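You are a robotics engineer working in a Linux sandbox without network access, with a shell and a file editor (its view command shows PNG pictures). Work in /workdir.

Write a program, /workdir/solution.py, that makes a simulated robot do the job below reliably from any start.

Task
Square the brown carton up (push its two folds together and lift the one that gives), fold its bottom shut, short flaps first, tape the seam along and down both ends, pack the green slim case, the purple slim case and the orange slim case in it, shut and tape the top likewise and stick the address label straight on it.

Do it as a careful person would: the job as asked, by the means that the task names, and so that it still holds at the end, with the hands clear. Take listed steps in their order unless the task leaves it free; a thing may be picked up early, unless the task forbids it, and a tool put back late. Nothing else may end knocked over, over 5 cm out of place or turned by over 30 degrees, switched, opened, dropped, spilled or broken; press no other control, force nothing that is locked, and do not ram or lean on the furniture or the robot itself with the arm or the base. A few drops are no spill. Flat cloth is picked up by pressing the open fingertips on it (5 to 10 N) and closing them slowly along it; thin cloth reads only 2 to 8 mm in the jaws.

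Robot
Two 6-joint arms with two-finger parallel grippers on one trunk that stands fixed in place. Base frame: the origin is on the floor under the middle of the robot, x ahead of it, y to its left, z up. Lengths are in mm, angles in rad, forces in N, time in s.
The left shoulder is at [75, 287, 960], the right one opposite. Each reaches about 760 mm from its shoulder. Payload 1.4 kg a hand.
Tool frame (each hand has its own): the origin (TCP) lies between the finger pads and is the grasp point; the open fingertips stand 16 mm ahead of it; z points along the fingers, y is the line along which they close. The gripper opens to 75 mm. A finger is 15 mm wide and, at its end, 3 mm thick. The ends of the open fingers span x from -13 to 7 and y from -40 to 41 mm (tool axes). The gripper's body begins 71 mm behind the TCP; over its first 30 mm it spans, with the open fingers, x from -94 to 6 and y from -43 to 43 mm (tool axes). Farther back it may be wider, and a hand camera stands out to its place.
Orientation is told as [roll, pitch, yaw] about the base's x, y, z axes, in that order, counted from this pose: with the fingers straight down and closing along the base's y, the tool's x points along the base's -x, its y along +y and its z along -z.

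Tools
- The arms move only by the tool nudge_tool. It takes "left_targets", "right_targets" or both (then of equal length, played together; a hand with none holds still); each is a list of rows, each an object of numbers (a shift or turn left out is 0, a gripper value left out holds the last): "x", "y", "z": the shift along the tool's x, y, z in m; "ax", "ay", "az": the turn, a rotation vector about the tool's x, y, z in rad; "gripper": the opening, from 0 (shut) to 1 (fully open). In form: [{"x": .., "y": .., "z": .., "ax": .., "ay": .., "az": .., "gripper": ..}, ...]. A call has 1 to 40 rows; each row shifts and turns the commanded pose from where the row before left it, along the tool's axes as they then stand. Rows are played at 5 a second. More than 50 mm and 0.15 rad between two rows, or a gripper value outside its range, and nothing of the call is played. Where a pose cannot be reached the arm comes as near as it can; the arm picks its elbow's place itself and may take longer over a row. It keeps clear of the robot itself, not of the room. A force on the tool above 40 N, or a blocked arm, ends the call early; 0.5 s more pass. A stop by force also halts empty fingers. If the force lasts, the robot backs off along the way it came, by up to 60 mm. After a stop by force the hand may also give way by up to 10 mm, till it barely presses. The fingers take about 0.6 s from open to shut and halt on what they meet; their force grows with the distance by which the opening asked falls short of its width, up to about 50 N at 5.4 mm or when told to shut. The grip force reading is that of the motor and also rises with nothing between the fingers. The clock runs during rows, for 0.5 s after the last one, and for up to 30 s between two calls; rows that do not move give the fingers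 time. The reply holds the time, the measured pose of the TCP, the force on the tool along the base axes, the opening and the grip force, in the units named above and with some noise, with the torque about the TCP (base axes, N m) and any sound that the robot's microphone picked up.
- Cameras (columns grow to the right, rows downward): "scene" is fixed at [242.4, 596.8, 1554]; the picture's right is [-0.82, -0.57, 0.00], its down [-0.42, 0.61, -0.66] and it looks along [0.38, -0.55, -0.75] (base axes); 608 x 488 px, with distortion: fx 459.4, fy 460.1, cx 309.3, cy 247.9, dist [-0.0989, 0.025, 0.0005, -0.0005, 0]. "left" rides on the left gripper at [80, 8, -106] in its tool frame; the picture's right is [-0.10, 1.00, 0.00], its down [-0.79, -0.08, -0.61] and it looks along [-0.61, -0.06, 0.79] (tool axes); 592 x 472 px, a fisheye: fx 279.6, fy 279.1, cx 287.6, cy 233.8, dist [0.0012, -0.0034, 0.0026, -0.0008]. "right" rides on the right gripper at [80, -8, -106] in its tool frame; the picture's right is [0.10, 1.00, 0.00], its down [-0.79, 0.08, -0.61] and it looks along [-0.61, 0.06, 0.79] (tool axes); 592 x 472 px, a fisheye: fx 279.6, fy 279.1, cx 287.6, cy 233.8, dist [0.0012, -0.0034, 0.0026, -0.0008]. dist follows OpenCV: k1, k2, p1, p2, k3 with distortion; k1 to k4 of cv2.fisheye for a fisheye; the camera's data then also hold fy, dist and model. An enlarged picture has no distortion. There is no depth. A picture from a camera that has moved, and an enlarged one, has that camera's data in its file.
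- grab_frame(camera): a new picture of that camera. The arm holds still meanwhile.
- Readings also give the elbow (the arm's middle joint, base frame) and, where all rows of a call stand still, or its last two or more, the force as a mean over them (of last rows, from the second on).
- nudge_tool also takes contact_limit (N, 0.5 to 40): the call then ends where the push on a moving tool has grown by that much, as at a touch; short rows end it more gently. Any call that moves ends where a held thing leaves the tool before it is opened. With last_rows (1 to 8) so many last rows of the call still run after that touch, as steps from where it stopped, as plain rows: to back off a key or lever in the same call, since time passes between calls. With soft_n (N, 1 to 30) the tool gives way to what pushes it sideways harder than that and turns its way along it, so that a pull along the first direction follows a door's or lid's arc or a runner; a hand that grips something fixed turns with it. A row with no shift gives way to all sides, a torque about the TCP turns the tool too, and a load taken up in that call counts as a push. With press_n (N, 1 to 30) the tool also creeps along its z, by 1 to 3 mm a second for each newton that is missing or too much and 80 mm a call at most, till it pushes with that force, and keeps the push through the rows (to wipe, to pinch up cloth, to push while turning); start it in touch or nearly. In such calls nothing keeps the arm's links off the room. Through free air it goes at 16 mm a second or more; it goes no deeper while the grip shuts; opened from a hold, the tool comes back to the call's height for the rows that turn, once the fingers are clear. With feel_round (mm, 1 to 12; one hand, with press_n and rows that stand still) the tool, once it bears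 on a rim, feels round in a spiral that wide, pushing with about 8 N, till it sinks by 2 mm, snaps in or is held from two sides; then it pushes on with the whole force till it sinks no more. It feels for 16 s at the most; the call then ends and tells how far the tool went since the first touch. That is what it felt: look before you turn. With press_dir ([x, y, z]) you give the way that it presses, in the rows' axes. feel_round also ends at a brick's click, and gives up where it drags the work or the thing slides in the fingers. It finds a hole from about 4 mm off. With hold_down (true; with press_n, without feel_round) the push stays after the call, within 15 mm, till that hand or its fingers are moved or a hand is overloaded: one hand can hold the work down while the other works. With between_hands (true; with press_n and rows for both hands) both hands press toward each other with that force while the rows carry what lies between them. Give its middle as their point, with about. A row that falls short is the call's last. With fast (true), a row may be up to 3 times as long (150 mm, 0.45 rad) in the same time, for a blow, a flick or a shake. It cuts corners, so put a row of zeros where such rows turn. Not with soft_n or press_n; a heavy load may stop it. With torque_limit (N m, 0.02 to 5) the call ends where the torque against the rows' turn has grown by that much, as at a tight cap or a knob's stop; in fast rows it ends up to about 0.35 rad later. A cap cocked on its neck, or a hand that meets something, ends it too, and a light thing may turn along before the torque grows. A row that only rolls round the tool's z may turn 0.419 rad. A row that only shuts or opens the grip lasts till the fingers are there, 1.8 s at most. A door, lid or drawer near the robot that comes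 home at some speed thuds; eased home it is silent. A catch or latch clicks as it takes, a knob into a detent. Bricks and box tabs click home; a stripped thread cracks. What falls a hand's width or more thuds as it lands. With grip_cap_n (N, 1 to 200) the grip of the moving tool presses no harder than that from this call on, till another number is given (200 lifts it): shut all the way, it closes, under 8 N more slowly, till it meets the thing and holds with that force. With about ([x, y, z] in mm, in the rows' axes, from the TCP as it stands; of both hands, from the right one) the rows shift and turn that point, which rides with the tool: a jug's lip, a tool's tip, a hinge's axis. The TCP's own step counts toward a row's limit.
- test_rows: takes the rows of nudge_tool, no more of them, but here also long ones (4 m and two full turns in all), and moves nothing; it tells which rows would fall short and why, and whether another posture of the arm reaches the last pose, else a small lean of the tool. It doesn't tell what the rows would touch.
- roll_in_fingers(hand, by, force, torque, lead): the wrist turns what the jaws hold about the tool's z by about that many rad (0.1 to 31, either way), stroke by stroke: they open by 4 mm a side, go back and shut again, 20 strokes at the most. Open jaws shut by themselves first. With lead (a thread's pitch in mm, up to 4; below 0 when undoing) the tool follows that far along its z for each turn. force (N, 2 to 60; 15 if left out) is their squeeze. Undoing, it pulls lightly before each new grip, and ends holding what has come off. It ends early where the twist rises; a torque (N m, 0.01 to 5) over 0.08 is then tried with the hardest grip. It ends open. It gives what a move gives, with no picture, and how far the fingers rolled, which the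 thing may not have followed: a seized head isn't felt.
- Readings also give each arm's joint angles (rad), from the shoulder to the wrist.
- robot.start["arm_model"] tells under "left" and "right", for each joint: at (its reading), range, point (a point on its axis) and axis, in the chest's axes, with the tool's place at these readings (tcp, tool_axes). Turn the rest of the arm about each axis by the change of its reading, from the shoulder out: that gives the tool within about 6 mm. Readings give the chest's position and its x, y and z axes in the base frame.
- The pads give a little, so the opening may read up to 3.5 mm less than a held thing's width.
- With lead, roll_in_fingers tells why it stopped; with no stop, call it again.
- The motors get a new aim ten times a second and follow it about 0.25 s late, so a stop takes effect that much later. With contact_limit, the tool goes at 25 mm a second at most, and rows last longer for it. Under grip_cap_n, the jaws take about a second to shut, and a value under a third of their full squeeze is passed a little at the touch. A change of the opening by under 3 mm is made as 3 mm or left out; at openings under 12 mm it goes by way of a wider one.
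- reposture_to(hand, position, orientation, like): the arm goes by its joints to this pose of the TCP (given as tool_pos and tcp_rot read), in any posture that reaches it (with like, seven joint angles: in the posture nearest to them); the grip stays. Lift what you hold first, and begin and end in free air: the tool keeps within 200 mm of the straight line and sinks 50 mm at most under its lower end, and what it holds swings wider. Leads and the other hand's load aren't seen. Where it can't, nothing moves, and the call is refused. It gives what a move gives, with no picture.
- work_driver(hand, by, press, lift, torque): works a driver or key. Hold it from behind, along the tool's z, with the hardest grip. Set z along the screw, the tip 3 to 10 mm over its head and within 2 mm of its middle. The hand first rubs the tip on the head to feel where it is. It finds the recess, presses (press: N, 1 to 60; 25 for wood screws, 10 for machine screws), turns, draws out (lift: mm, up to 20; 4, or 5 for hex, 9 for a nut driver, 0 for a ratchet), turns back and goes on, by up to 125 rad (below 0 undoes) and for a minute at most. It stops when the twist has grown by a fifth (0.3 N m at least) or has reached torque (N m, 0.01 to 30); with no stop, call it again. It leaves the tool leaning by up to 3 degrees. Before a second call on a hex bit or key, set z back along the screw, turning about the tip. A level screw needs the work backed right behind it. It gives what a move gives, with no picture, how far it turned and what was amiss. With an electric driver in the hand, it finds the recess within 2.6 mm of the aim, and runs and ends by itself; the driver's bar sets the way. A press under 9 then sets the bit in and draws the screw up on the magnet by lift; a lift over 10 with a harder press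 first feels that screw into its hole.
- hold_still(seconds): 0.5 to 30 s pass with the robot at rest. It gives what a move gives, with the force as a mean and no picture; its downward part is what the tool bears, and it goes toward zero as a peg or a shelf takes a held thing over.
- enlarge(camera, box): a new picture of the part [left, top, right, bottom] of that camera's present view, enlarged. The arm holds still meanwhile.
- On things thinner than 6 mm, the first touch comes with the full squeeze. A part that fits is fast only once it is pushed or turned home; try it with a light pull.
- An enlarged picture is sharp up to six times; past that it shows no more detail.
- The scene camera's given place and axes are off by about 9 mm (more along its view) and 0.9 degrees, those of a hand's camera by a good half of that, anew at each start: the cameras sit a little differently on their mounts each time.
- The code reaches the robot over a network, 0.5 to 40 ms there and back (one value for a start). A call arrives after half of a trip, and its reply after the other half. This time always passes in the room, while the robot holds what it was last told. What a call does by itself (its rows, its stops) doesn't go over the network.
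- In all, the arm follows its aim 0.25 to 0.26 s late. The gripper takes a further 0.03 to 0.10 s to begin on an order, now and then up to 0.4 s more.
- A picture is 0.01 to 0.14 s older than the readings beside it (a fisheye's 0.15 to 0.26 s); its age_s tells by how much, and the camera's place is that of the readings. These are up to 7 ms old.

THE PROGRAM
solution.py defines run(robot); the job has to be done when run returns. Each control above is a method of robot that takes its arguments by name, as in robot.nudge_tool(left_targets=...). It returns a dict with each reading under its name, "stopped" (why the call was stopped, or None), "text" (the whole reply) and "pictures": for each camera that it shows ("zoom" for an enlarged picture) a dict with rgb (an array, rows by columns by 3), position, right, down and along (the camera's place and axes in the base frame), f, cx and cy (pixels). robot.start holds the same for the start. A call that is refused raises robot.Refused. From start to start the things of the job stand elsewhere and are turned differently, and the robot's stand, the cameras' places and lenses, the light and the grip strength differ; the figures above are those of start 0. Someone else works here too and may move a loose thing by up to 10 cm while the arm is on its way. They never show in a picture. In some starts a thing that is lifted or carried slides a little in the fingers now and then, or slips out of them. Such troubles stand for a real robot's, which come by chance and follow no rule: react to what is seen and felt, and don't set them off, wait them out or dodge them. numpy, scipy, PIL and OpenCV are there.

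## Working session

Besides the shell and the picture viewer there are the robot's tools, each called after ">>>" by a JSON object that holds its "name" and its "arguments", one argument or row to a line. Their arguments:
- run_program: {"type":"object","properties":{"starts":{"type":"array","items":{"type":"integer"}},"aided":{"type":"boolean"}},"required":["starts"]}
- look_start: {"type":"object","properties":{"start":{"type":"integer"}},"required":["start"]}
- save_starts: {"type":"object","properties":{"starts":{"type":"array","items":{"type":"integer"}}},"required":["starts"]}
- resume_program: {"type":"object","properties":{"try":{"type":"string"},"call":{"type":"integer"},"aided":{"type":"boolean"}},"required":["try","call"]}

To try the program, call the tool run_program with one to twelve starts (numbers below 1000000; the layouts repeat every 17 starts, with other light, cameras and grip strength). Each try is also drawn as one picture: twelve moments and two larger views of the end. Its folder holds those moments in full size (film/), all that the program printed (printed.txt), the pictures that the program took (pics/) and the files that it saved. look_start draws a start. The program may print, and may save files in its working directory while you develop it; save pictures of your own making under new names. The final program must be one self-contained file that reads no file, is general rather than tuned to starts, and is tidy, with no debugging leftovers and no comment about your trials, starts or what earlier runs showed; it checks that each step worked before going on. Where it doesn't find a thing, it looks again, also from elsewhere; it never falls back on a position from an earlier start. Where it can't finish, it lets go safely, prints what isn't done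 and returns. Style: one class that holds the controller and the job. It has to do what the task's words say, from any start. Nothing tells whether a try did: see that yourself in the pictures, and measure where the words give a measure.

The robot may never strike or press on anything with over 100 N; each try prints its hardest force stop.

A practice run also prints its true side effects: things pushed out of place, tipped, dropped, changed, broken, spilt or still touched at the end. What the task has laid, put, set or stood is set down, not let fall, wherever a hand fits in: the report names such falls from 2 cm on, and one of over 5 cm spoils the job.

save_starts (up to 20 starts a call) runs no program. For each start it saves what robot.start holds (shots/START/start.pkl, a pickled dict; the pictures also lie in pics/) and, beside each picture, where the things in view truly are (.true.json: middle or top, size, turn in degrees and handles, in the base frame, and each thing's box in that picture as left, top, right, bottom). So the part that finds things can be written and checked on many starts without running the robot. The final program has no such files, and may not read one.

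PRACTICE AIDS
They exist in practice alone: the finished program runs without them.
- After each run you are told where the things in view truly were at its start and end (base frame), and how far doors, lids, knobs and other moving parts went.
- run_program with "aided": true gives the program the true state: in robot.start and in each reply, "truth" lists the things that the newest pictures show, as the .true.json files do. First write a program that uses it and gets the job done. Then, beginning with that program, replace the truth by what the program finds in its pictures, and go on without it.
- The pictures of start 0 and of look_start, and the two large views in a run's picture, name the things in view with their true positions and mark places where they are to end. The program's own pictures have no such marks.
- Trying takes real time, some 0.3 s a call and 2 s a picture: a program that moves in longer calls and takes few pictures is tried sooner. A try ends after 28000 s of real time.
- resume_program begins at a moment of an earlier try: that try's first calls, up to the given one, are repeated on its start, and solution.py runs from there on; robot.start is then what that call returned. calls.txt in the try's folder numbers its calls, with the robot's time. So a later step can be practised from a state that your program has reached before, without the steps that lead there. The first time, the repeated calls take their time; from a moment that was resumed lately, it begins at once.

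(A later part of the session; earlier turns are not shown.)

View /workdir/dev/a.png

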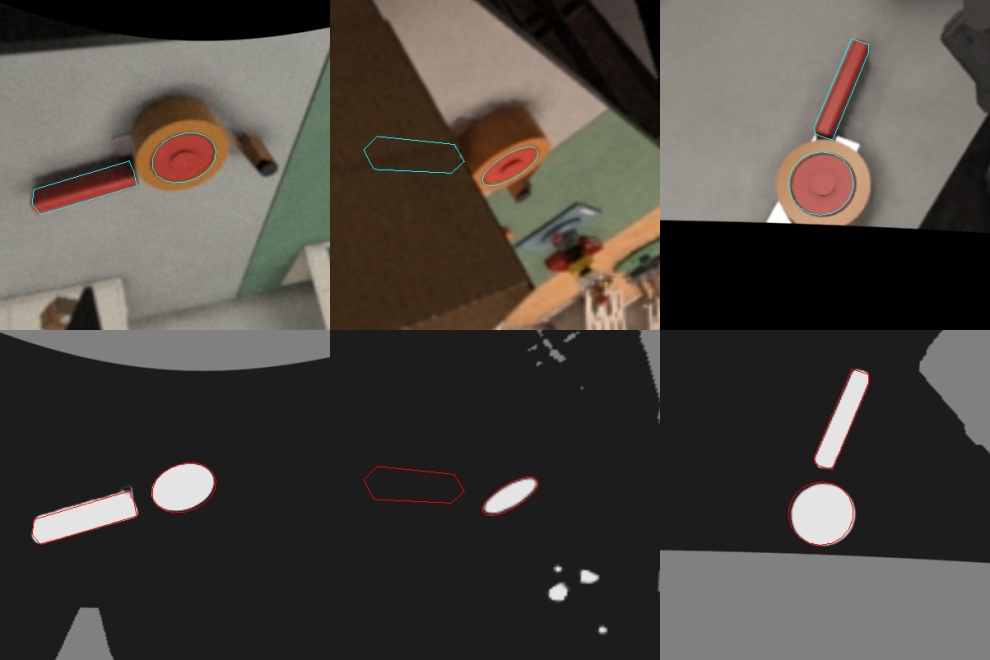

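```bash
cd /workdir && ls && wc -l src/*.py && cat src/0_geometry.py src/1_vision.py
```

```text
dev
log.txt
pics
runs
shots
solution.py
src
start0
  141 src/0_geometry.py
  139 src/1_vision.py
  203 src/2_shapes.py
  285 src/4_motion.py
   51 src/5_find.py
  188 src/6_open.py
   73 src/7_close.py
  114 src/8_tape.py
 1194 total
"""Sets up a flat carton, packs three cases into it, tapes it shut and labels it.

Lengths are in mm, forces in N, joint angles in rad and all other angles in degrees.
"""
from collections import namedtuple

import cv2
import numpy as np
from scipy.optimize import lsq_linear
from scipy.spatial.transform import Rotation

HANDS = ('left', 'right')
CAMERAS = HANDS + ('scene',)
SIDE = {'left': 1, 'right': -1}
X, Y, UP = np.eye(3)
ZERO = np.zeros(3)
FINGERS_DOWN = np.diag([-1., 1., -1.])
TABLE = 740.
WORK_HEADING = 35.

# The arms: joint ranges, servo stiffness (N m/rad), and the lag that friction leaves when a joint moves up or down.
LOW = np.array([-2.583, -1.536, 0.45, -1.536, 0.035, -2.059])
HIGH = np.array([3.019, 2.059, 3.054, 1.536, 3.107, 2.059])
STIFFNESS = np.array([80., 80., 80., 10., 10., 10.])
FRICTION_UP = np.array([7.5, 16.5, 15., 15.5, 15.5, 15.5]) / 1000
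FRICTION_DOWN = np.array([-5., -21., -18., -19., -15., -12.]) / 1000
# What the motors do not read: the links' give per N m of gravity and per rad of servo lag, and the first joint's play.
SAG = np.radians([0., .05, .03, .27, .63, 1.3])
FLEX = np.array([.05, .05, .03, .11, .17, .2])
PLAY = np.array([.0022, 0., 0., 0., 0., 0.])
TIP = np.array([-1., 0., 16.])

# The tool point `at` is to be at p, with the tool's axes R, and to push with `force` there.
Aim = namedtuple('Aim', 'p R at force grip', defaults=(TIP, ZERO, None))


def vec(*values):
    return np.array(values, float)


def length(v):
    return float(np.sqrt(np.dot(v, v)))


def unit(v):
    return np.asarray(v, float) / length(v)


def cross(a, b):
    return vec(a[1] * b[2] - a[2] * b[1], a[2] * b[0] - a[0] * b[2], a[0] * b[1] - a[1] * b[0])


def cos(degrees):
    return np.cos(np.radians(degrees))


def sin(degrees):
    return np.sin(np.radians(degrees))


def heading(v):
    return float(np.degrees(np.arctan2(v[1], v[0])))


def matrix(rotation_vector):
    return cv2.Rodrigues(np.asarray(rotation_vector, float))[0]


def rotvec(R):
    return Rotation.from_matrix(R).as_rotvec()


def turn(axis, degrees):
    return matrix(unit(axis) * np.radians(degrees))


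def leaned(x, top=ZERO):
    """Tool axes with the fingers down and x along `x`, then the wrist leaned toward `top` by its length in degrees."""
    x = unit(x)
    return matrix(np.radians(cross(UP, top))) @ np.column_stack([x, cross(-UP, x), -UP])


def shifted(aim, by=ZERO, **changes):
    return aim._replace(**{'p': aim.p + by, 'grip': None, **changes})


def chain(hand, q):
    """The joints' places and axes, and the TCP with the tool's axes."""
    s = SIDE[hand]
    base = vec(60, 300 * s, 960)
    swing = matrix(UP * -s * q[0])
    upper, fore, wrist = (swing @ matrix(Y * angle) for angle in np.cumsum(q[1:4]))
    neck = wrist @ matrix(X * -s * (q[4] - np.pi / 2))
    tool = neck @ matrix(UP * -s * q[5])
    shoulder = base + 20 * swing[:, 0]
    elbow = shoulder + 264 * upper[:, 2]
    pitch = elbow + fore @ vec(-60, 0, 245)
    centre = pitch + 74 * wrist[:, 2]
    axes = [-s * UP, swing[:, 1], swing[:, 1], swing[:, 1], -s * wrist[:, 0], -s * neck[:, 2]]
    places = [base, shoulder, elbow, pitch, centre, centre]
    return np.array(places), np.array(axes), centre + tool @ vec(44, 0, 166.3), tool


def forward(hand, q):
    return chain(hand, q)[2:]


def jacobian(hand, q, at=ZERO):
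    """Motion of the tool point `at` (m) and turn of the tool per rad of each joint."""
    places, axes, p, R = chain(hand, q)
    return np.vstack([np.cross(axes, (p + R @ at - places) / 1000).T, axes.T])


def inverse(hand, p, R):
    s = SIDE[hand]
    centre = p - R @ vec(44, 0, 166.3) - vec(60, 300 * s, 960)
    yaw = np.arctan2(centre[1], centre[0])
    M = matrix(UP * -yaw) @ R
    pitch = (np.arctan2(M[0, 2], M[2, 2]) + .5) % (2 * np.pi) - .5
    side = -np.arcsin(np.clip(M[1, 2], -1, 1))
    N = matrix(X * -side) @ matrix(Y * -pitch) @ M
    out, high = np.hypot(*centre[:2]) - 20 - 74 * np.sin(pitch), centre[2] - 74 * np.cos(pitch)
    fore = np.hypot(60, 245)
    bend = np.arccos(np.clip((out ** 2 + high ** 2 - 264 ** 2 - fore ** 2) / (2 * 264 * fore), -1, 1))
    q2 = np.arctan2(out, high) - np.arctan2(fore * np.sin(bend), 264 + fore * np.cos(bend))
    q3 = bend + np.arctan2(60, 245)
    return vec(-s * yaw, q2, q3, pitch - q2 - q3, np.pi / 2 - s * side, -s * np.arctan2(N[1, 0], N[0, 0]))


def gravity(hand, q):
    """The torque of the arm's own weight on each joint."""
    places, axes, p, R = chain(hand, q)
    centres = np.vstack([(places[1:4] + places[2:5]) / 2, places[4], p + R @ vec(-35, 0, -95)])
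    weights = np.triu(np.tile(9.81 * vec(1.2, 1., .4, .4, .7), (6, 1)), -1)
    levers = (weights @ centres - weights.sum(1)[:, None] * places) / 1000
    return (np.cross(levers, -UP) * axes).sum(1)


def flex(hand, q, lag):
    """How far the links stand from where the motors read them, their fixed offsets aside."""
    return SAG * gravity(hand, q) - FLEX * lag - PLAY * np.tanh(lag / .003)


# Joint angles (degrees) from which the cameras are calibrated; the first is the resting place.
SURVEY = {
    'left': [(-25, -38, 128, 62, 78, -30), (38, 31, 63, 74, 137, -82), (66, 38, 102, 63, 168, -56),
             (-11, -34, 149, -18, 90, -53), (48, 6, 161, -60, 143, -48), (56, 40, 61, 77, 158, 80),
             (39, 40, 46, 73, 130, 79), (44, 17, 76, 79, 105, 95), (43, 13, 65, 71, 91, 46),
             (-41, 1, 161, -31, 24, 109), (-18, 15, 161, -63, 59, 57), (12, -37, 153, -32, 71, 101),
             (-24, 24, 47, 79, 57, -25)],
    'right': [(0, -25, 116, 66, 75, 0), (52, 46, 61, 57, 149, -70), (66, 32, 49, 78, 169, -20),
              (43, -26, 107, 42, 94, -68), (3, -26, 104, 50, 55, -87), (59, 27, 145, -78, 142, -88),
              (46, 34, 137, -66, 103, -76), (-10, -37, 149, -3, 61, -32), (48, 16, 135, -63, 77, 82),
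              (-12, -1, 115, 70, 17, 72), (40, 30, 54, 73, 75, 92), (60, 14, 85, 60, 112, 107),
              (55, 57, 43, 59, 148, 44)]}
# Further postures from which either hand looks for what did not show.
LOOKOUTS = (-25, -38, 128, 62, 78, -30), (5, 5, 95, 62, 85, 0), (35, 0, 95, 70, 105, 40)
# Likely size of each camera's errors: six joint offsets, shift and twist of the mount, focal length.
SPREAD = np.array([[.03] * 6 + [4.] * 3 + [.006] * 3 + [.005]] * 2 + [[0.] * 6 + [7.] * 3 + [.01] * 3 + [.005]])


def pixels(shot, local):
    """Pixels of points given in the camera's axes."""
    off_axis = np.hypot(local[..., 0], local[..., 1]) + 1e-9
    k = shot['dist']
    if shot['model'] == 'fisheye':
        angle = np.arctan2(off_axis, local[..., 2])
        radius = angle * np.polyval([*k[::-1], 1], np.minimum(angle, 1.4) ** 2)
    else:
        radius = off_axis / np.maximum(local[..., 2], .01 * off_axis)
        radius = radius * np.polyval([k[1], k[0], 1], np.minimum(radius, 1.2) ** 2)
    scale = vec(shot['f'], shot['fy']) / (1 + shot['stretch'])
    return local[..., :2] * (radius / off_axis)[..., None] * scale + (shot['cx'], shot['cy'])


def project(shot, points):
    return pixels(shot, (np.asarray(points, float) - shot['place']) @ shot['axes'])


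def rays(shot, where):
    """Unit rays in the camera's axes through these pixels."""
    K = np.array([[shot['f'], 0, shot['cx']], [0, shot['fy'], shot['cy']], [0, 0, 1]])
    undistort = cv2.fisheye.undistortPoints if shot['model'] == 'fisheye' else cv2.undistortPoints
    flat = undistort(np.asarray(where, float).reshape(-1, 1, 2), K, np.array(shot['dist'], float))[:, 0]
    along = np.column_stack([flat, np.ones(len(flat))])
    return along / np.linalg.norm(along, axis=1, keepdims=True)


def block(xs, ys, zs):
    return np.array([(x, y, z) for x in xs for y in ys for z in zs], float)


def rod(a, b, radius):
    side = unit(cross(b - a, vec(.3, .5, .8)))
    ring = [radius * (side * cos(t) + cross(unit(b - a), side) * sin(t)) for t in range(0, 360, 45)]
    return np.array([a + (b - a) * t + r for t in np.linspace(0, 1, 4) for r in ring])


def robot_parts(hand, q, opening):
    """Point clouds of the arm's convex parts: fingers, rail and motor first."""
    places, _, p, R = chain(hand, q)
    profile = ((16, -5, 2), (-12, -31, 7), (-33, -50, 16), (-51, -95, 24), (-70, -95, 26))
    parts = [np.vstack([block((x, 7), (s * opening / 2, s * (opening / 2 + thick)), (z,)) for z, x, thick in pair])
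             for s in (1, -1) for pair in zip(profile, profile[1:])]
    parts += [block((-97, -45, 7), (-44, 0, 44), (-68, -92)), rod(vec(-46, 0, -90), vec(-46, 0, -200), 34),
              rod(vec(-20, 8 * SIDE[hand], -126), vec(105, 8 * SIDE[hand], -126), 22)]
    links = [rod(places[i] - 30 * unit(places[i + 1] - places[i]), places[i + 1] + 30 * unit(places[i + 1] - places[i]), 52)
             for i in (1, 2, 3)]
    return [part @ R.T + p for part in parts] + links


def robot_mask(shot, margin=5):
    """Where the arms hide the room in this picture."""
    mask = np.zeros(shot['rgb'].shape[:2], np.uint8)
    for hand, (q, opening) in shot['arms'].items():
        for part in robot_parts(hand, q, opening)[:9 if hand == shot['camera'] else None]:
            local = (part - shot['place']) @ shot['axes']
            local = local[local[:, 2] > .1 * np.linalg.norm(local, axis=1)]
            if len(local) > 2:
                cv2.fillConvexPoly(mask, cv2.convexHull(pixels(shot, local).astype(np.int32)), 1)
    return cv2.dilate(mask, np.ones((2 * margin + 1,) * 2, np.uint8)) > 0


def features(shot):
    """Rays and descriptors of the picture's landmarks."""
    grey = cv2.resize(cv2.cvtColor(shot['rgb'], cv2.COLOR_RGB2GRAY), None, fx=2, fy=2, interpolation=cv2.INTER_CUBIC)
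    free = cv2.resize((~robot_mask(shot, 20)).astype(np.uint8), None, fx=2, fy=2, interpolation=cv2.INTER_NEAREST)
    points, looks = cv2.SIFT_create(1500, contrastThreshold=.02, enable_precise_upscale=True).detectAndCompute(grey, free)
    if len(points) < 2:
        return np.tile(UP, (2, 1)), np.zeros((2, 128), np.float32)
    return rays(shot, np.array([point.pt for point in points]) / 2 - .25), np.sqrt(looks / looks.sum(1, keepdims=True))


def matches(a, b):
    """Index pairs of the landmarks that two pictures share."""
    alike = a['looks'] @ b['looks'].T
    j = alike.argmax(1)
    second, first = np.partition(alike, -2, 1)[:, -2:].T
    i = np.flatnonzero((alike.argmax(0)[j] == np.arange(len(j))) & (1 - first < .6 * (1 - second)))
    A, B = a['rays'][i], b['rays'][j[i]]
    skew = np.cross(A @ a['axes'].T, B @ b['axes'].T) @ unit(a['place'] - b['place'] + 1e-6)
    keep = (A[:, 2] > .3) & (B[:, 2] > .3) & (abs(skew) < .15)
    if keep.sum() < 15:
        return []
    i, A, B = i[keep], A[keep], B[keep]
    agree = cv2.findEssentialMat(A[:, :2] / A[:, 2:], B[:, :2] / B[:, 2:], np.eye(3), cv2.RANSAC, .999, .004)[1]
    return [] if agree is None or agree.sum() < 14 else [(k, j[k]) for k in i[agree.ravel() > 0]]


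def sightings(shots):
    """Picture number, landmark number and ray for each sighting of a landmark seen at least three times."""
    leader, groups = {}, {}

    def root(key):
        while leader.setdefault(key, key) != key:
            key = leader[key]
        return key

    shots = [dict(shot, **dict(zip(('rays', 'looks'), features(shot)))) for shot in shots]
    for a in range(len(shots)):
        for b in range(a):
            for i, j in matches(shots[a], shots[b]):
                leader[root((a, i))] = root((b, j))
    for key in list(leader):
        groups.setdefault(root(key), []).append(key)
    tracks = [[key for key in group if sum(key[0] == other[0] for other in group) == 1] for group in groups.values()]
    tracks = [t for t in tracks if len(t) >= 3 and np.ptp([shots[a]['place'] for a, _ in t], axis=0).max() > 60]
    if len(tracks) < 40:
        raise RuntimeError('too few landmarks to calibrate the cameras')
    seen = [(a, n, shots[a]['rays'][i]) for n, track in enumerate(tracks) for a, i in track]
    return [np.array(column) for column in zip(*seen)]


def ray_misses(origins, directions, landmark, weights):
    """Each ray's angular miss of the point nearest to all rays of its landmark."""
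    across = (np.eye(3) - directions[:, :, None] * directions[:, None]) * weights[:, None, None]
    terms = np.concatenate([across, across @ origins[:, :, None]], 2)
    sums = np.add.reduceat(terms, np.flatnonzero(np.diff(landmark, prepend=-1)))
    points = np.linalg.solve(sums[:, :, :3] + 1e-9 * np.eye(3), sums[:, :, 3:])[landmark, :, 0] - origins
    return points / np.linalg.norm(points, axis=1, keepdims=True) - directions
```

```bash
cd /workdir && cat src/2_shapes.py src/4_motion.py
```

```text
def ramp(values, zero, one):
    return np.clip((values - zero) / (one - zero), 0, 1)


def table_colour(shot):
    """The commonest colourless shade on the table in this picture."""
    where = project(shot, block(np.arange(360, 640, 8), np.arange(-380, 580, 8), (TABLE,))).round().astype(int)
    where = where[((where >= 0) & (where < shot['rgb'].shape[1::-1])).all(1)]
    where = where[~robot_mask(shot)[where[:, 1], where[:, 0]]]
    colours = np.log(cv2.blur(shot['rgb'], (3, 3))[where[:, 1], where[:, 0]] + 3.)
    colours = colours[colours[:, 1] > np.percentile(colours[:, 1], 80) - .45]
    warmth = colours[:, 0] - colours[:, 2]
    return np.median(colours[warmth < np.percentile(warmth, 15) + .12], 0)


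def likeness(shot, kind):
    """Per pixel: 1 where it has the colour of `kind`, -1 where it has not, 0 where the picture cannot tell."""
    raw = cv2.GaussianBlur(shot['rgb'].astype(np.float32), (0, 0), .8)
    red, green, blue = np.moveaxis(np.log(raw + 3) - shot['table'], 2, 0)
    a, b = red - green, green - blue
    lit = ramp(np.maximum(red, green), -1.5, -1.1)
    if kind == 'card':
        match = (2 * ramp(b, .07, .23) * ramp(a, -.05, .05) - 1) * ramp(a, .6, .5) * lit
    elif kind == 'tape':
        match = 2 * ramp(b, .45, .65) * ramp(a, .2, .3) - 1
    elif kind == 'red':
        match = 2 * ramp(a - b, .2, .45) * ramp(a, .25, .45) * ramp(b, -.25, -.15) * lit - 1
    elif kind == 'orange':
        match = 2 * ramp(a, .3, .5) * ramp(a - .6 * b, .1, .25) * ramp(b, .15, .3) - 1
    elif kind == 'green':
        match = 2 * ramp(a, -.08, -.22) * ramp(green, -.1, -.3) - 1
    elif kind == 'purple':
        match = 2 * ramp(b, -.1, -.3) * ramp(a, 0, .08) - 1
    else:
        white = ramp(blue, .12, .32) * ramp(abs(b), .25, .15)
        match = 2 * cv2.morphologyEx(white, cv2.MORPH_CLOSE, np.ones((7, 7))) - 1
    return (match * ~robot_mask(shot, 3) * (raw.max(2) > 6)).astype(np.float32)


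def sample(shot, image, points):
    """The image's values at a grid of points in the room; 0 outside the picture."""
    ahead = (points - shot['place']) @ shot['axes'][:, 2] > .3 * np.linalg.norm(points - shot['place'], axis=-1)
    return cv2.remap(image, project(shot, points).astype(np.float32), None, cv2.INTER_LINEAR) * ahead.astype(np.float32)


def plane(centre, u, v, half_u, half_v, step):
    a, b = np.meshgrid(np.arange(-half_u, half_u + 1, step), np.arange(-half_v, half_v + 1, step))
    return centre + a[..., None] * u + b[..., None] * v


def sweep(shots, kind, size, centre, reach):
    """Middle and heading of the level rectangle near `centre` that best shows the colour, with none of it around."""
    maps = [likeness(shot, kind) for shot in shots]
    inner, outer = (tuple(side // 4 + rim | 1 for side in size) for rim in (0, 10))
    best = []
    for angle in range(-90, 90, 6):
        grid = plane(centre, *turn(UP, angle)[:, :2].T, reach, reach, 4)
        votes = sum(sample(shot, image, grid) for shot, image in zip(shots, maps))
        within, around = (cv2.boxFilter(np.maximum(votes, 0), -1, box, normalize=False) for box in (inner, outer))
        score = cv2.blur(votes, inner) - (around - within) / (np.prod(outer) - np.prod(inner))
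        best.append((score.max(), *grid.reshape(-1, 3)[score.argmax()], angle))
    return np.array(max(best)[1:])


def window(shot, kind, centre, radius):
    """The colour's likeness as a lens without distortion would see it round `centre`, and that lens."""
    ahead = unit(centre - shot['place'])
    right = unit(cross(shot['axes'][:, 1], ahead))
    axes = np.column_stack([right, cross(ahead, right), ahead])
    distance = max(length(centre - shot['place']), .7 * radius)
    grid = plane(shot['place'] + distance * ahead, right, axes[:, 1], radius, radius, radius / 200)[:401, :401]
    return sample(shot, likeness(shot, kind), grid), shot['place'], axes, 200 * distance / radius


def outline(view, parts):
    image, place, axes, focal = view
    mask = np.zeros(image.shape, np.uint8)
    for part in parts:
        local = (part - place) @ axes
        corners = 200 + focal * local[:, :2] / np.maximum(local[:, 2:], 20)
        cv2.fillConvexPoly(mask, cv2.convexHull((16 * corners).astype(np.int32)), 1, cv2.LINE_8, 4)
    return mask


def fit(shots, kind, shape, start, steps, radius):
    """The values near `start` for which the convex parts of shape(*values) best cover the colour in all pictures.

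    Also gives the share of the shape that shows the colour, from -1 to 1, in the pictures that see it.
    """
    views = [window(shot, kind, np.vstack(shape(*start)).mean(0), radius) for shot in shots]

    def score(values):
        parts = shape(*values)
        return sum(np.vdot(view[0], outline(view, parts)) for view in views)

    values, best = np.array(start, float), score(start)
    for scale in .5 ** np.arange(6):
        for _ in range(12):
            before = values
            for step in np.diag(steps)[np.nonzero(steps)] * scale:
                for trial in (values + step, values - step):
                    if (found := score(trial)) > best + 30 * scale:
                        values, best = trial, found
                        break
            if values is before:
                break
    masks = [outline(view, shape(*values)) for view in views]
    seen = sum(np.vdot(abs(view[0]), mask) for view, mask in zip(views, masks))
    return values, best / max(seen, .4 * max(mask.sum() for mask in masks), 1)


def lying(points, x, y, z, angle):
    """Points of a thing's own frame, for that thing at this place and heading."""
    return points @ turn(UP, angle).T + vec(x, y, z)


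def axes_of(place):
    """A thing's origin, and the level directions along and across its heading."""
    return vec(*place[:3]), *turn(UP, place[3])[:, :2].T


def disc(x, y, radius, zs):
    return np.array([(x + radius * cos(t), y + radius * sin(t), z) for t in range(0, 360, 20) for z in zs])


def carton_panels(centre, u, v, w, upper=(0, 0, 0, 0), lower=(0, 0, 0, 0)):
    """Walls and flaps of the carton, whose axis is w; the flaps' angles are those at +u, -u, +v and -v."""
    panels = []
    walls = ((u, 113, v, 88, 47), (-u, 113, v, 88, 47), (v, 88, u, 113, 50.5), (-v, 88, u, 113, 50.5))
    for (out, away, along, half, high), *angles in zip(walls, upper, lower):
        edge = centre + out * away + np.outer((-1, 1), along) * half
        hinge = centre + out * away + np.outer((-1, 1), along) * (half - 9)
        panels.append(np.vstack([edge + w * high, edge - w * high]))
        for end, angle in zip((w, -w), angles):
            panels.append(np.vstack([hinge + end * high, hinge + end * (high + 86 * cos(angle)) - out * 86 * sin(angle)]))
    return panels


def flat_shape(*place):
    return [lying(block((-135.5, 135.5), (-194, 194), (1, 10)), *place)]


def tube_shape(x, y, z, angle, lower, lean, left, right):
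    """The carton lying on a short wall, open toward the robot, its long walls leaning to the left by `lean`."""
    foot, ahead, v = axes_of((x, y, z, angle))
    u = UP * cos(lean) + v * sin(lean)
    return carton_panels(foot + 113 * u, u, v, -ahead, (0, 0, left, right), (lower,) * 4)


def standing_shape(x, y, z, angle, lower, *upper):
    """The carton with its axis upright, z being the height of its walls' middle."""
    middle, u, v = axes_of((x, y, z, angle))
    return carton_panels(middle, u, v, UP, upper, (lower,) * 4)


def case_shape(*place):
    halves = (77, 18, 11), (69, 26, 11), (69, 18, 19), (73.5, 22.5, 15.5)
    return [lying(np.vstack([block((-a, a), (-b, b), (19 - c, 19 + c)) for a, b, c in halves]), *place)]


def gun_shape(*place):
    """The tape gun's red parts, handle and hub; its origin is under the handle's middle and it heads for its roller."""
    return [lying(block((-62, 62), (-11, 11), (17, 41)), *place), lying(disc(126, 25, 37, (55, 57)), *place)]


def label_shape(*place):
    return [lying(block((-57, 57), (-38, 38), (75,)), *place)]


# Colour, shape, size and height of the patch to search for, and the radius that holds the thing.
THINGS = {'flat carton': ('card', flat_shape, (271, 386), 8, 280), 'tape gun': ('red', gun_shape, (124, 24), 35, 190),
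          'address label': ('white', label_shape, (114, 76), 75, 110),
          **{colour + ' case': (colour, case_shape, (150, 50), 25, 130) for colour in ('green', 'purple', 'orange')}}
CASES = ('green case', 'purple case', 'orange case')


def leftover(shots, parts):
    """The share of card that shows just outside these parts."""
    outside = inside = 0
    for shot in shots:
        view = window(shot, 'card', np.vstack(parts).mean(0), 290)
        mask = outline(view, parts)
        rim = cv2.dilate(mask, np.ones((41, 41))) - cv2.dilate(mask, np.ones((7, 7)))
        outside += (view[0][rim > 0] > .5).sum()
        inside += (view[0][mask > 0] > .5).sum()
    return outside / max(inside, 1)


# How the fingers' sloping edge meets each flap as it folds: the flap's angle, the offset along its hinge, the edge's
# rise, swing and roll, the flap's distance from the fingertips, and the downward force.
FOLDS = {'far': ((0, -10, 17, 15, 10, 34, 9), (12, -10, 17, 15, 10, 32, 9), (45, -10, 17, 15, 10, 26, 6),
                 (80, -10, 28, 15, 10, 22, 5), (120, -10, 47, 9, 6, 22, 5)),
         'near': ((0, -12, 17, 18, -18, 34, 9), (12, -12, 17, 18, -18, 32, 9), (45, -12, 17, 18, -18, 26, 6),
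                  (80, -12, 22, 18, -18, 22, 5), (110, -12, 22, 18, -18, 22, 10)),
         'left': ((0, 0, 18, 0, 18, 32, 10), (12, 0, 18, 0, 18, 32, 10), (30, 5, 18, 0, 15, 30, 8),
                  (50, 10, 18, 0, 12, 28, 9), (90, 20, 13, 0, 7, 24, 12)),
         'right': ((0, -40, -14, 0, 14, 22, 8), (20, -40, -14, 0, 14, 22, 8), (40, -40, -6, 0, 12, 22, 7),
                   (90, -35, 14, 0, 8, 18, 6))}
SKID, HEEL = unit((-45, 0, -49)), vec(-5, 0, 16)
# The tape gun in the left hand: its roller, and its weight with its centre.
ROLLER, GUN_WEIGHT = vec(186.5, 34.5, 0), (5., vec(75, -15, 0))


class CartonJob:
    """The controller of both arms and the job that it does."""

    def __init__(self, robot):
        self.robot = robot
        self.reading = dict(robot.start)
        self.sounds = []
        self.errors = dict(zip(CAMERAS, np.zeros(SPREAD.shape)))
        self.greys, self.places, self.twists = {}, {}, {}
        self.table, self.work, self.room, self.gun_home, self.roller_at = TABLE, None, None, None, ROLLER
        self.load = {hand: (0., ZERO) for hand in HANDS}
        self.sent, self.lead, self.aim, self.wanted = {}, {}, {}, {}
        self.stand_still()

    @staticmethod
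    def require(condition, trouble):
        if not condition:
            raise RuntimeError(trouble)

    # ---- Moving the arms ----

    def call(self, control, **arguments):
        reply = getattr(self.robot, control)(**arguments)
        self.reading.update({name: value for name, value in reply.items() if name != 'pictures'})
        self.sounds += [line for line in reply['text'].split('\n') if line.startswith('heard')]
        return reply

    def motors(self, hand):
        return np.delete(self.reading[hand + '_joint angles'], 2)

    def joints(self, hand):
        """The joints' true angles."""
        q = self.motors(hand)
        return q + self.errors[hand][:6] + flex(hand, q, self.sent[hand] - q)

    def point(self, hand, at=None):
        p, R = forward(hand, self.joints(hand))
        return p + R @ (self.aim[hand].at if at is None else at)

    def opening(self, hand):
        return self.reading[hand + '_grip_width']

    def stand_still(self):
        """Takes the arms' present places as their aims, as the robot does after a stop."""
        for hand in HANDS:
            self.sent[hand], self.lead[hand] = self.motors(hand), np.zeros(6)
            self.aim_here(hand)

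    def aim_here(self, hand, force=ZERO):
        self.wanted[hand] = self.joints(hand)
        p, R = forward(hand, self.wanted[hand])
        self.aim[hand] = Aim(p + R @ TIP, R, TIP, force)

    def lag_for(self, hand, q, aim):
        """The servo lag that bears the hand's load and makes the aim's force."""
        weight, centre = self.load[hand]
        torque = jacobian(hand, q, aim.at)[:3].T @ aim.force + weight * jacobian(hand, q, centre)[2]
        return torque / STIFFNESS

    def joint_range(self, hand):
        return LOW + self.errors[hand][:6] + .04, HIGH + self.errors[hand][:6] - .04

    def slack(self, hand, aim):
        """How far (rad) an aim keeps inside the joints' ranges."""
        q = inverse(hand, aim.p - aim.R @ aim.at, aim.R)
        low, high = self.joint_range(hand)
        return min((q - low).min(), (high - q).min())

    def roomiest(self, hand, aims, enough=.15):
        """The first aim with enough slack, or else the one with the most."""
        return max(aims, key=lambda aim: min(self.slack(hand, aim), enough))

    def solve(self, hand, aim, near):
        """True joint angles for an aim. Where the joints run out, the tool's axes give way before its point does."""
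        q = inverse(hand, aim.p - aim.R @ aim.at, aim.R)
        low, high = self.joint_range(hand)
        if (q > low).all() and (q < high).all():
            return q
        q, weights = np.clip(near, low, high), vec(1, 1, 1, .03, .03, .03)
        for _ in range(30):
            p, R = forward(hand, q)
            miss = np.r_[(aim.p - p - R @ aim.at) / 1000, rotvec(aim.R @ R.T)] * weights
            system = np.vstack([jacobian(hand, q, aim.at) * weights[:, None], .01 * np.eye(6)])
            bounds = np.maximum(low - q, -.2), np.minimum(high - q, .2)
            step = lsq_linear(system, np.r_[miss, np.zeros(6)], bounds, 'bvls').x
            q = q + step
            if abs(step).max() < 5e-4:
                break
        return q

    def command_for(self, hand, q, aim):
        """Motor angles that bring the joints to q against friction, load and the aim's force."""
        self.lead[hand] = np.clip(self.lead[hand] + 12 * (q - self.wanted[hand]), np.minimum(FRICTION_DOWN, self.lead[hand]),
                                  np.maximum(FRICTION_UP, self.lead[hand]))
        self.wanted[hand] = q
        lag = self.lead[hand] + self.lag_for(hand, q, aim)
        return np.clip(q - self.errors[hand][:6] - flex(hand, q, lag) + lag, LOW + .003, HIGH - .003)

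    def leg(self, ends, step, swing, by_joints):
        """The motor angles of each hand on its way to its next aim."""
        starts, count = {}, 1
        for hand, end in ends.items():
            old, q = self.aim[hand], self.wanted[hand]
            start = Aim(old.p + old.R @ (end.at - old.at), old.R, end.at, old.force)
            spin = rotvec(start.R.T @ end.R)
            travel = self.solve(hand, end, np.clip(inverse(hand, end.p - end.R @ end.at, end.R), LOW, HIGH)) - q if by_joints else 0
            starts[hand] = start, spin, q, travel
            count = max(count, length(end.p - start.p) / step, length(end.force - start.force) / 4,
                        np.degrees(max(length(spin), np.abs(travel).max())) / swing)
        count = int(np.ceil(count - 1e-6))
        for share in np.arange(1, count + 1) / count:
            row = {}
            for hand, (start, spin, q, travel) in starts.items():
                end = self.aim[hand] = ends[hand]
                aim = Aim(start.p + share * (end.p - start.p), start.R @ matrix(share * spin), end.at,
                          start.force + share * (end.force - start.force))
                q = q + share * travel if by_joints else self.solve(hand, aim, self.wanted[hand])
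                row[hand] = self.command_for(hand, q, aim), end.grip
            yield row

    def rows_to(self, targets):
        """Rows for nudge_tool that lead to these motor angles, each within the tool's limits."""
        count = 1
        while True:
            rows = {hand: [] for hand in targets}
            for hand, (q, grip) in targets.items():
                poses = [forward(hand, angles) for angles in np.linspace(self.sent[hand], q, count + 1)]
                for (p0, R0), (p1, R1) in zip(poses, poses[1:]):
                    rows[hand].append(np.r_[R0.T @ (p1 - p0) / 1000, rotvec(R0.T @ R1)].round(9))
            if all(length(row[:3]) < .049 and length(row[3:]) < .148 for hand in rows for row in rows[hand]):
                break
            count += 1
        for hand, (q, grip) in targets.items():
            self.sent[hand] = q
            opening = {} if grip is None else {'gripper': float(np.clip(grip / 75, 0, 1))}
            rows[hand] = [dict(zip(('x', 'y', 'z', 'ax', 'ay', 'az'), row.tolist()), **opening) for row in rows[hand]]
        return rows

    def move(self, left=None, right=None, step=25, swing=6, rest=1, by_joints=False, **options):
        """Takes each hand through its aim or list of aims, `step` mm and `swing` degrees a row at most."""
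        ways = {hand: [way] if isinstance(way, Aim) else list(way) for hand, way in zip(HANDS, (left, right)) if way}
        rows = {hand: [] for hand in ways}
        for i in range(max(map(len, ways.values()))):
            for targets in self.leg({hand: way[min(i, len(way) - 1)] for hand, way in ways.items()}, step, swing, by_joints):
                for hand, more in self.rows_to(targets).items():
                    rows[hand] += more
        rows = {hand: rows[hand] + [{'x': 0.}] * rest for hand in rows}
        for first in range(0, len(next(iter(rows.values()))), 40):
            reply = self.call('nudge_tool', **{hand + '_targets': rows[hand][first:first + 40] for hand in rows}, **options)
            if reply['stopped']:
                self.stand_still()
                raise RuntimeError(f"the arms were stopped: {reply['stopped']}")
            if 'out of reach' in reply['text']:
                self.regain_command(ways)
                self.require(all(length(self.point(hand, way[-1].at) - way[-1].p) < 20 for hand, way in ways.items()),
                             'an arm could not reach its place')
                return

    def regain_command(self, hands):
        """After rows fell short, orders the arms to where they stand, so that their command is known again."""
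        for hand in hands:
            self.call('reposture_to', hand=hand, position=list(self.reading[hand + '_tool_pos']),
                      orientation=list(self.reading[hand + '_tcp_rot']))
            self.sent[hand], self.lead[hand] = self.motors(hand), np.zeros(6)
            self.aim_here(hand)

    def go(self, hand, *aims, **options):
        self.move(**{hand: aims}, **options)

    def together(self, *stages, **options):
        """Moves through stages that each hold an aim for both hands."""
        self.move(**{hand: [stage[hand] for stage in stages] for hand in stages[0]}, **options)

    def grip(self, hands, opening, cap=200):
        self.move(**{hand: shifted(self.aim[hand], grip=opening) for hand in hands}, rest=5, grip_cap_n=cap)

    def settle(self, *hands, within=1.2):
        """Corrects what friction has left of the way to the aims."""
        for _ in range(4):
            off = [hand for hand in hands if length(self.point(hand) - self.aim[hand].p) > within]
            if not off:
                return
            for hand in off:
                miss = self.wanted[hand] - self.joints(hand)
                lead = self.lead[hand] + miss
                fresh = (miss * lead <= 0) | (abs(lead) < .006)
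                lead = np.where(fresh, .7 * np.where(miss > 0, FRICTION_UP, FRICTION_DOWN), lead)
                lead = np.where(abs(miss) < .002, self.lead[hand], lead)
                self.lead[hand] = np.clip(lead, 2.2 * FRICTION_DOWN, 2.2 * FRICTION_UP)
            self.move(**{hand: shifted(self.aim[hand]) for hand in off})

    def push(self, hand):
        """The force at the aim's point that the arm exerts beyond friction and load."""
        q, aim = self.motors(hand), self.aim[hand]
        lag = self.sent[hand] - q - self.lead[hand] - self.lag_for(hand, q, aim._replace(force=ZERO))
        J = jacobian(hand, q, aim.at)[:3]
        return np.linalg.solve(J @ (J.T / STIFFNESS[:, None]), J @ lag)

    def touch(self, aims, way, force, search=24):
        """Moves each hand on from its aim along `way` till it is held back, and presses there with `force`."""
        going = dict(aims)
        for depth in range(4, search + 1, 5):
            self.move(**{hand: shifted(aim, way * depth) for hand, aim in going.items()}, step=8)
            going = {hand: aim for hand, aim in going.items() if (self.aim[hand].p - self.point(hand)) @ way < 3.5}
            if not going:
                break
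        self.require(not going, 'a hand did not meet what it reached for')
        self.move(**{hand: shifted(aim, way * ((self.point(hand) - aim.p) @ way), force=aim.force + way * force)
                     for hand, aim in aims.items()})

    def posture(self, hand, degrees, grip=0):
        return Aim(*forward(hand, np.radians(degrees)), ZERO, grip=grip)

    def park(self, *hands, grip=0):
        self.move(**{hand: self.posture(hand, SURVEY[hand][0], grip) for hand in hands}, by_joints=True)

    # ---- Calibration ----

    def look(self, camera):
        """A new picture with the camera's true place and axes."""
        shot = dict(self.call('grab_frame', camera=camera)['pictures'][camera], camera=camera, table=self.greys.get(camera))
        shot['arms'] = {hand: (self.joints(hand), self.opening(hand)) for hand in HANDS}
        place, axes = shot['position'], np.column_stack([shot['right'], shot['down'], shot['along']])
        if camera in HANDS:
            p, R = self.reading[camera + '_tool_pos'], self.reading[camera + '_tcp_rot']
            R = Rotation.from_euler('xyz', R).as_matrix() @ FINGERS_DOWN
            place, axes = R.T @ (place - p), R.T @ axes
            shot['angles'] = self.joints(camera) - self.errors[camera][:6]
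        shot['mount'] = place, Rotation.from_matrix(axes).as_matrix()
        return self.placed(shot, self.errors[camera])

    @staticmethod
    def placed(shot, error):
        p, R = forward(shot['camera'], shot['angles'] + error[:6]) if 'angles' in shot else (ZERO, np.eye(3))
        place, axes = shot['mount']
        return dict(shot, place=p + R @ (place + error[6:9]), axes=R @ matrix(error[9:12]) @ axes, stretch=error[12])

    def survey(self):
        """Pictures of the room from many postures of both arms."""
        self.park(*HANDS)
        shots = [self.look('scene')]
        for hand in HANDS:
            for degrees in SURVEY[hand][1:]:
                self.go(hand, self.posture(hand, degrees), by_joints=True, step=45, swing=8, rest=2)
                shots.append(self.look(hand))
            self.park(hand)
        return shots

    def calibrate(self):
        """Fits the joint offsets and camera mounts so that all sightings of each landmark meet."""
        shots = self.survey()
        picture, landmark, ray = sightings(shots)
        camera = np.array([CAMERAS.index(shot['camera']) for shot in shots])
        angle = np.arccos(ray[:, 2]) + 1e-9
        free = np.flatnonzero(SPREAD)

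        def errors(x):
            return np.bincount(free, x * SPREAD.flat[free], SPREAD.size).reshape(SPREAD.shape)

        def misses(x, weights):
            error = errors(x)
            views = [self.placed(shot, error[c]) for shot, c in zip(shots, camera)]
            wide = angle * (1 + error[camera[picture], 12])
            local = np.column_stack([ray[:, :2] * (np.sin(wide) / np.sin(angle))[:, None], np.cos(wide)])
            directions = (np.array([view['axes'] for view in views])[picture] @ local[:, :, None])[:, :, 0]
            return ray_misses(np.array([view['place'] for view in views])[picture], directions, landmark, weights ** 2)

        def residuals(x, weights, scale):
            return np.r_[(misses(x, weights) * weights[:, None]).ravel() / (5 * scale), x]

        x, weights = np.zeros(len(free)), np.ones(len(ray))
        for scale in np.geomspace(.04, .002, 12):
            for _ in range(3):
                miss = np.linalg.norm(misses(x, weights), axis=1)
                weights = 1 / (1 + (miss / (2 * scale)) ** 2)
            now = residuals(x, weights, scale)
            J = np.array([residuals(x + 1e-3 * nudge, weights, scale) - now for nudge in np.eye(len(x))]).T * 1e3
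            x = x - np.linalg.solve(J.T @ J, J.T @ now)
        self.require(np.median(miss) < .005, 'the cameras could not be calibrated')
        self.errors = dict(zip(CAMERAS, errors(x)))
        for hand in HANDS:
            self.aim_here(hand)
        self.greys = {camera: table_colour(self.look(camera)) for camera in CAMERAS}
```

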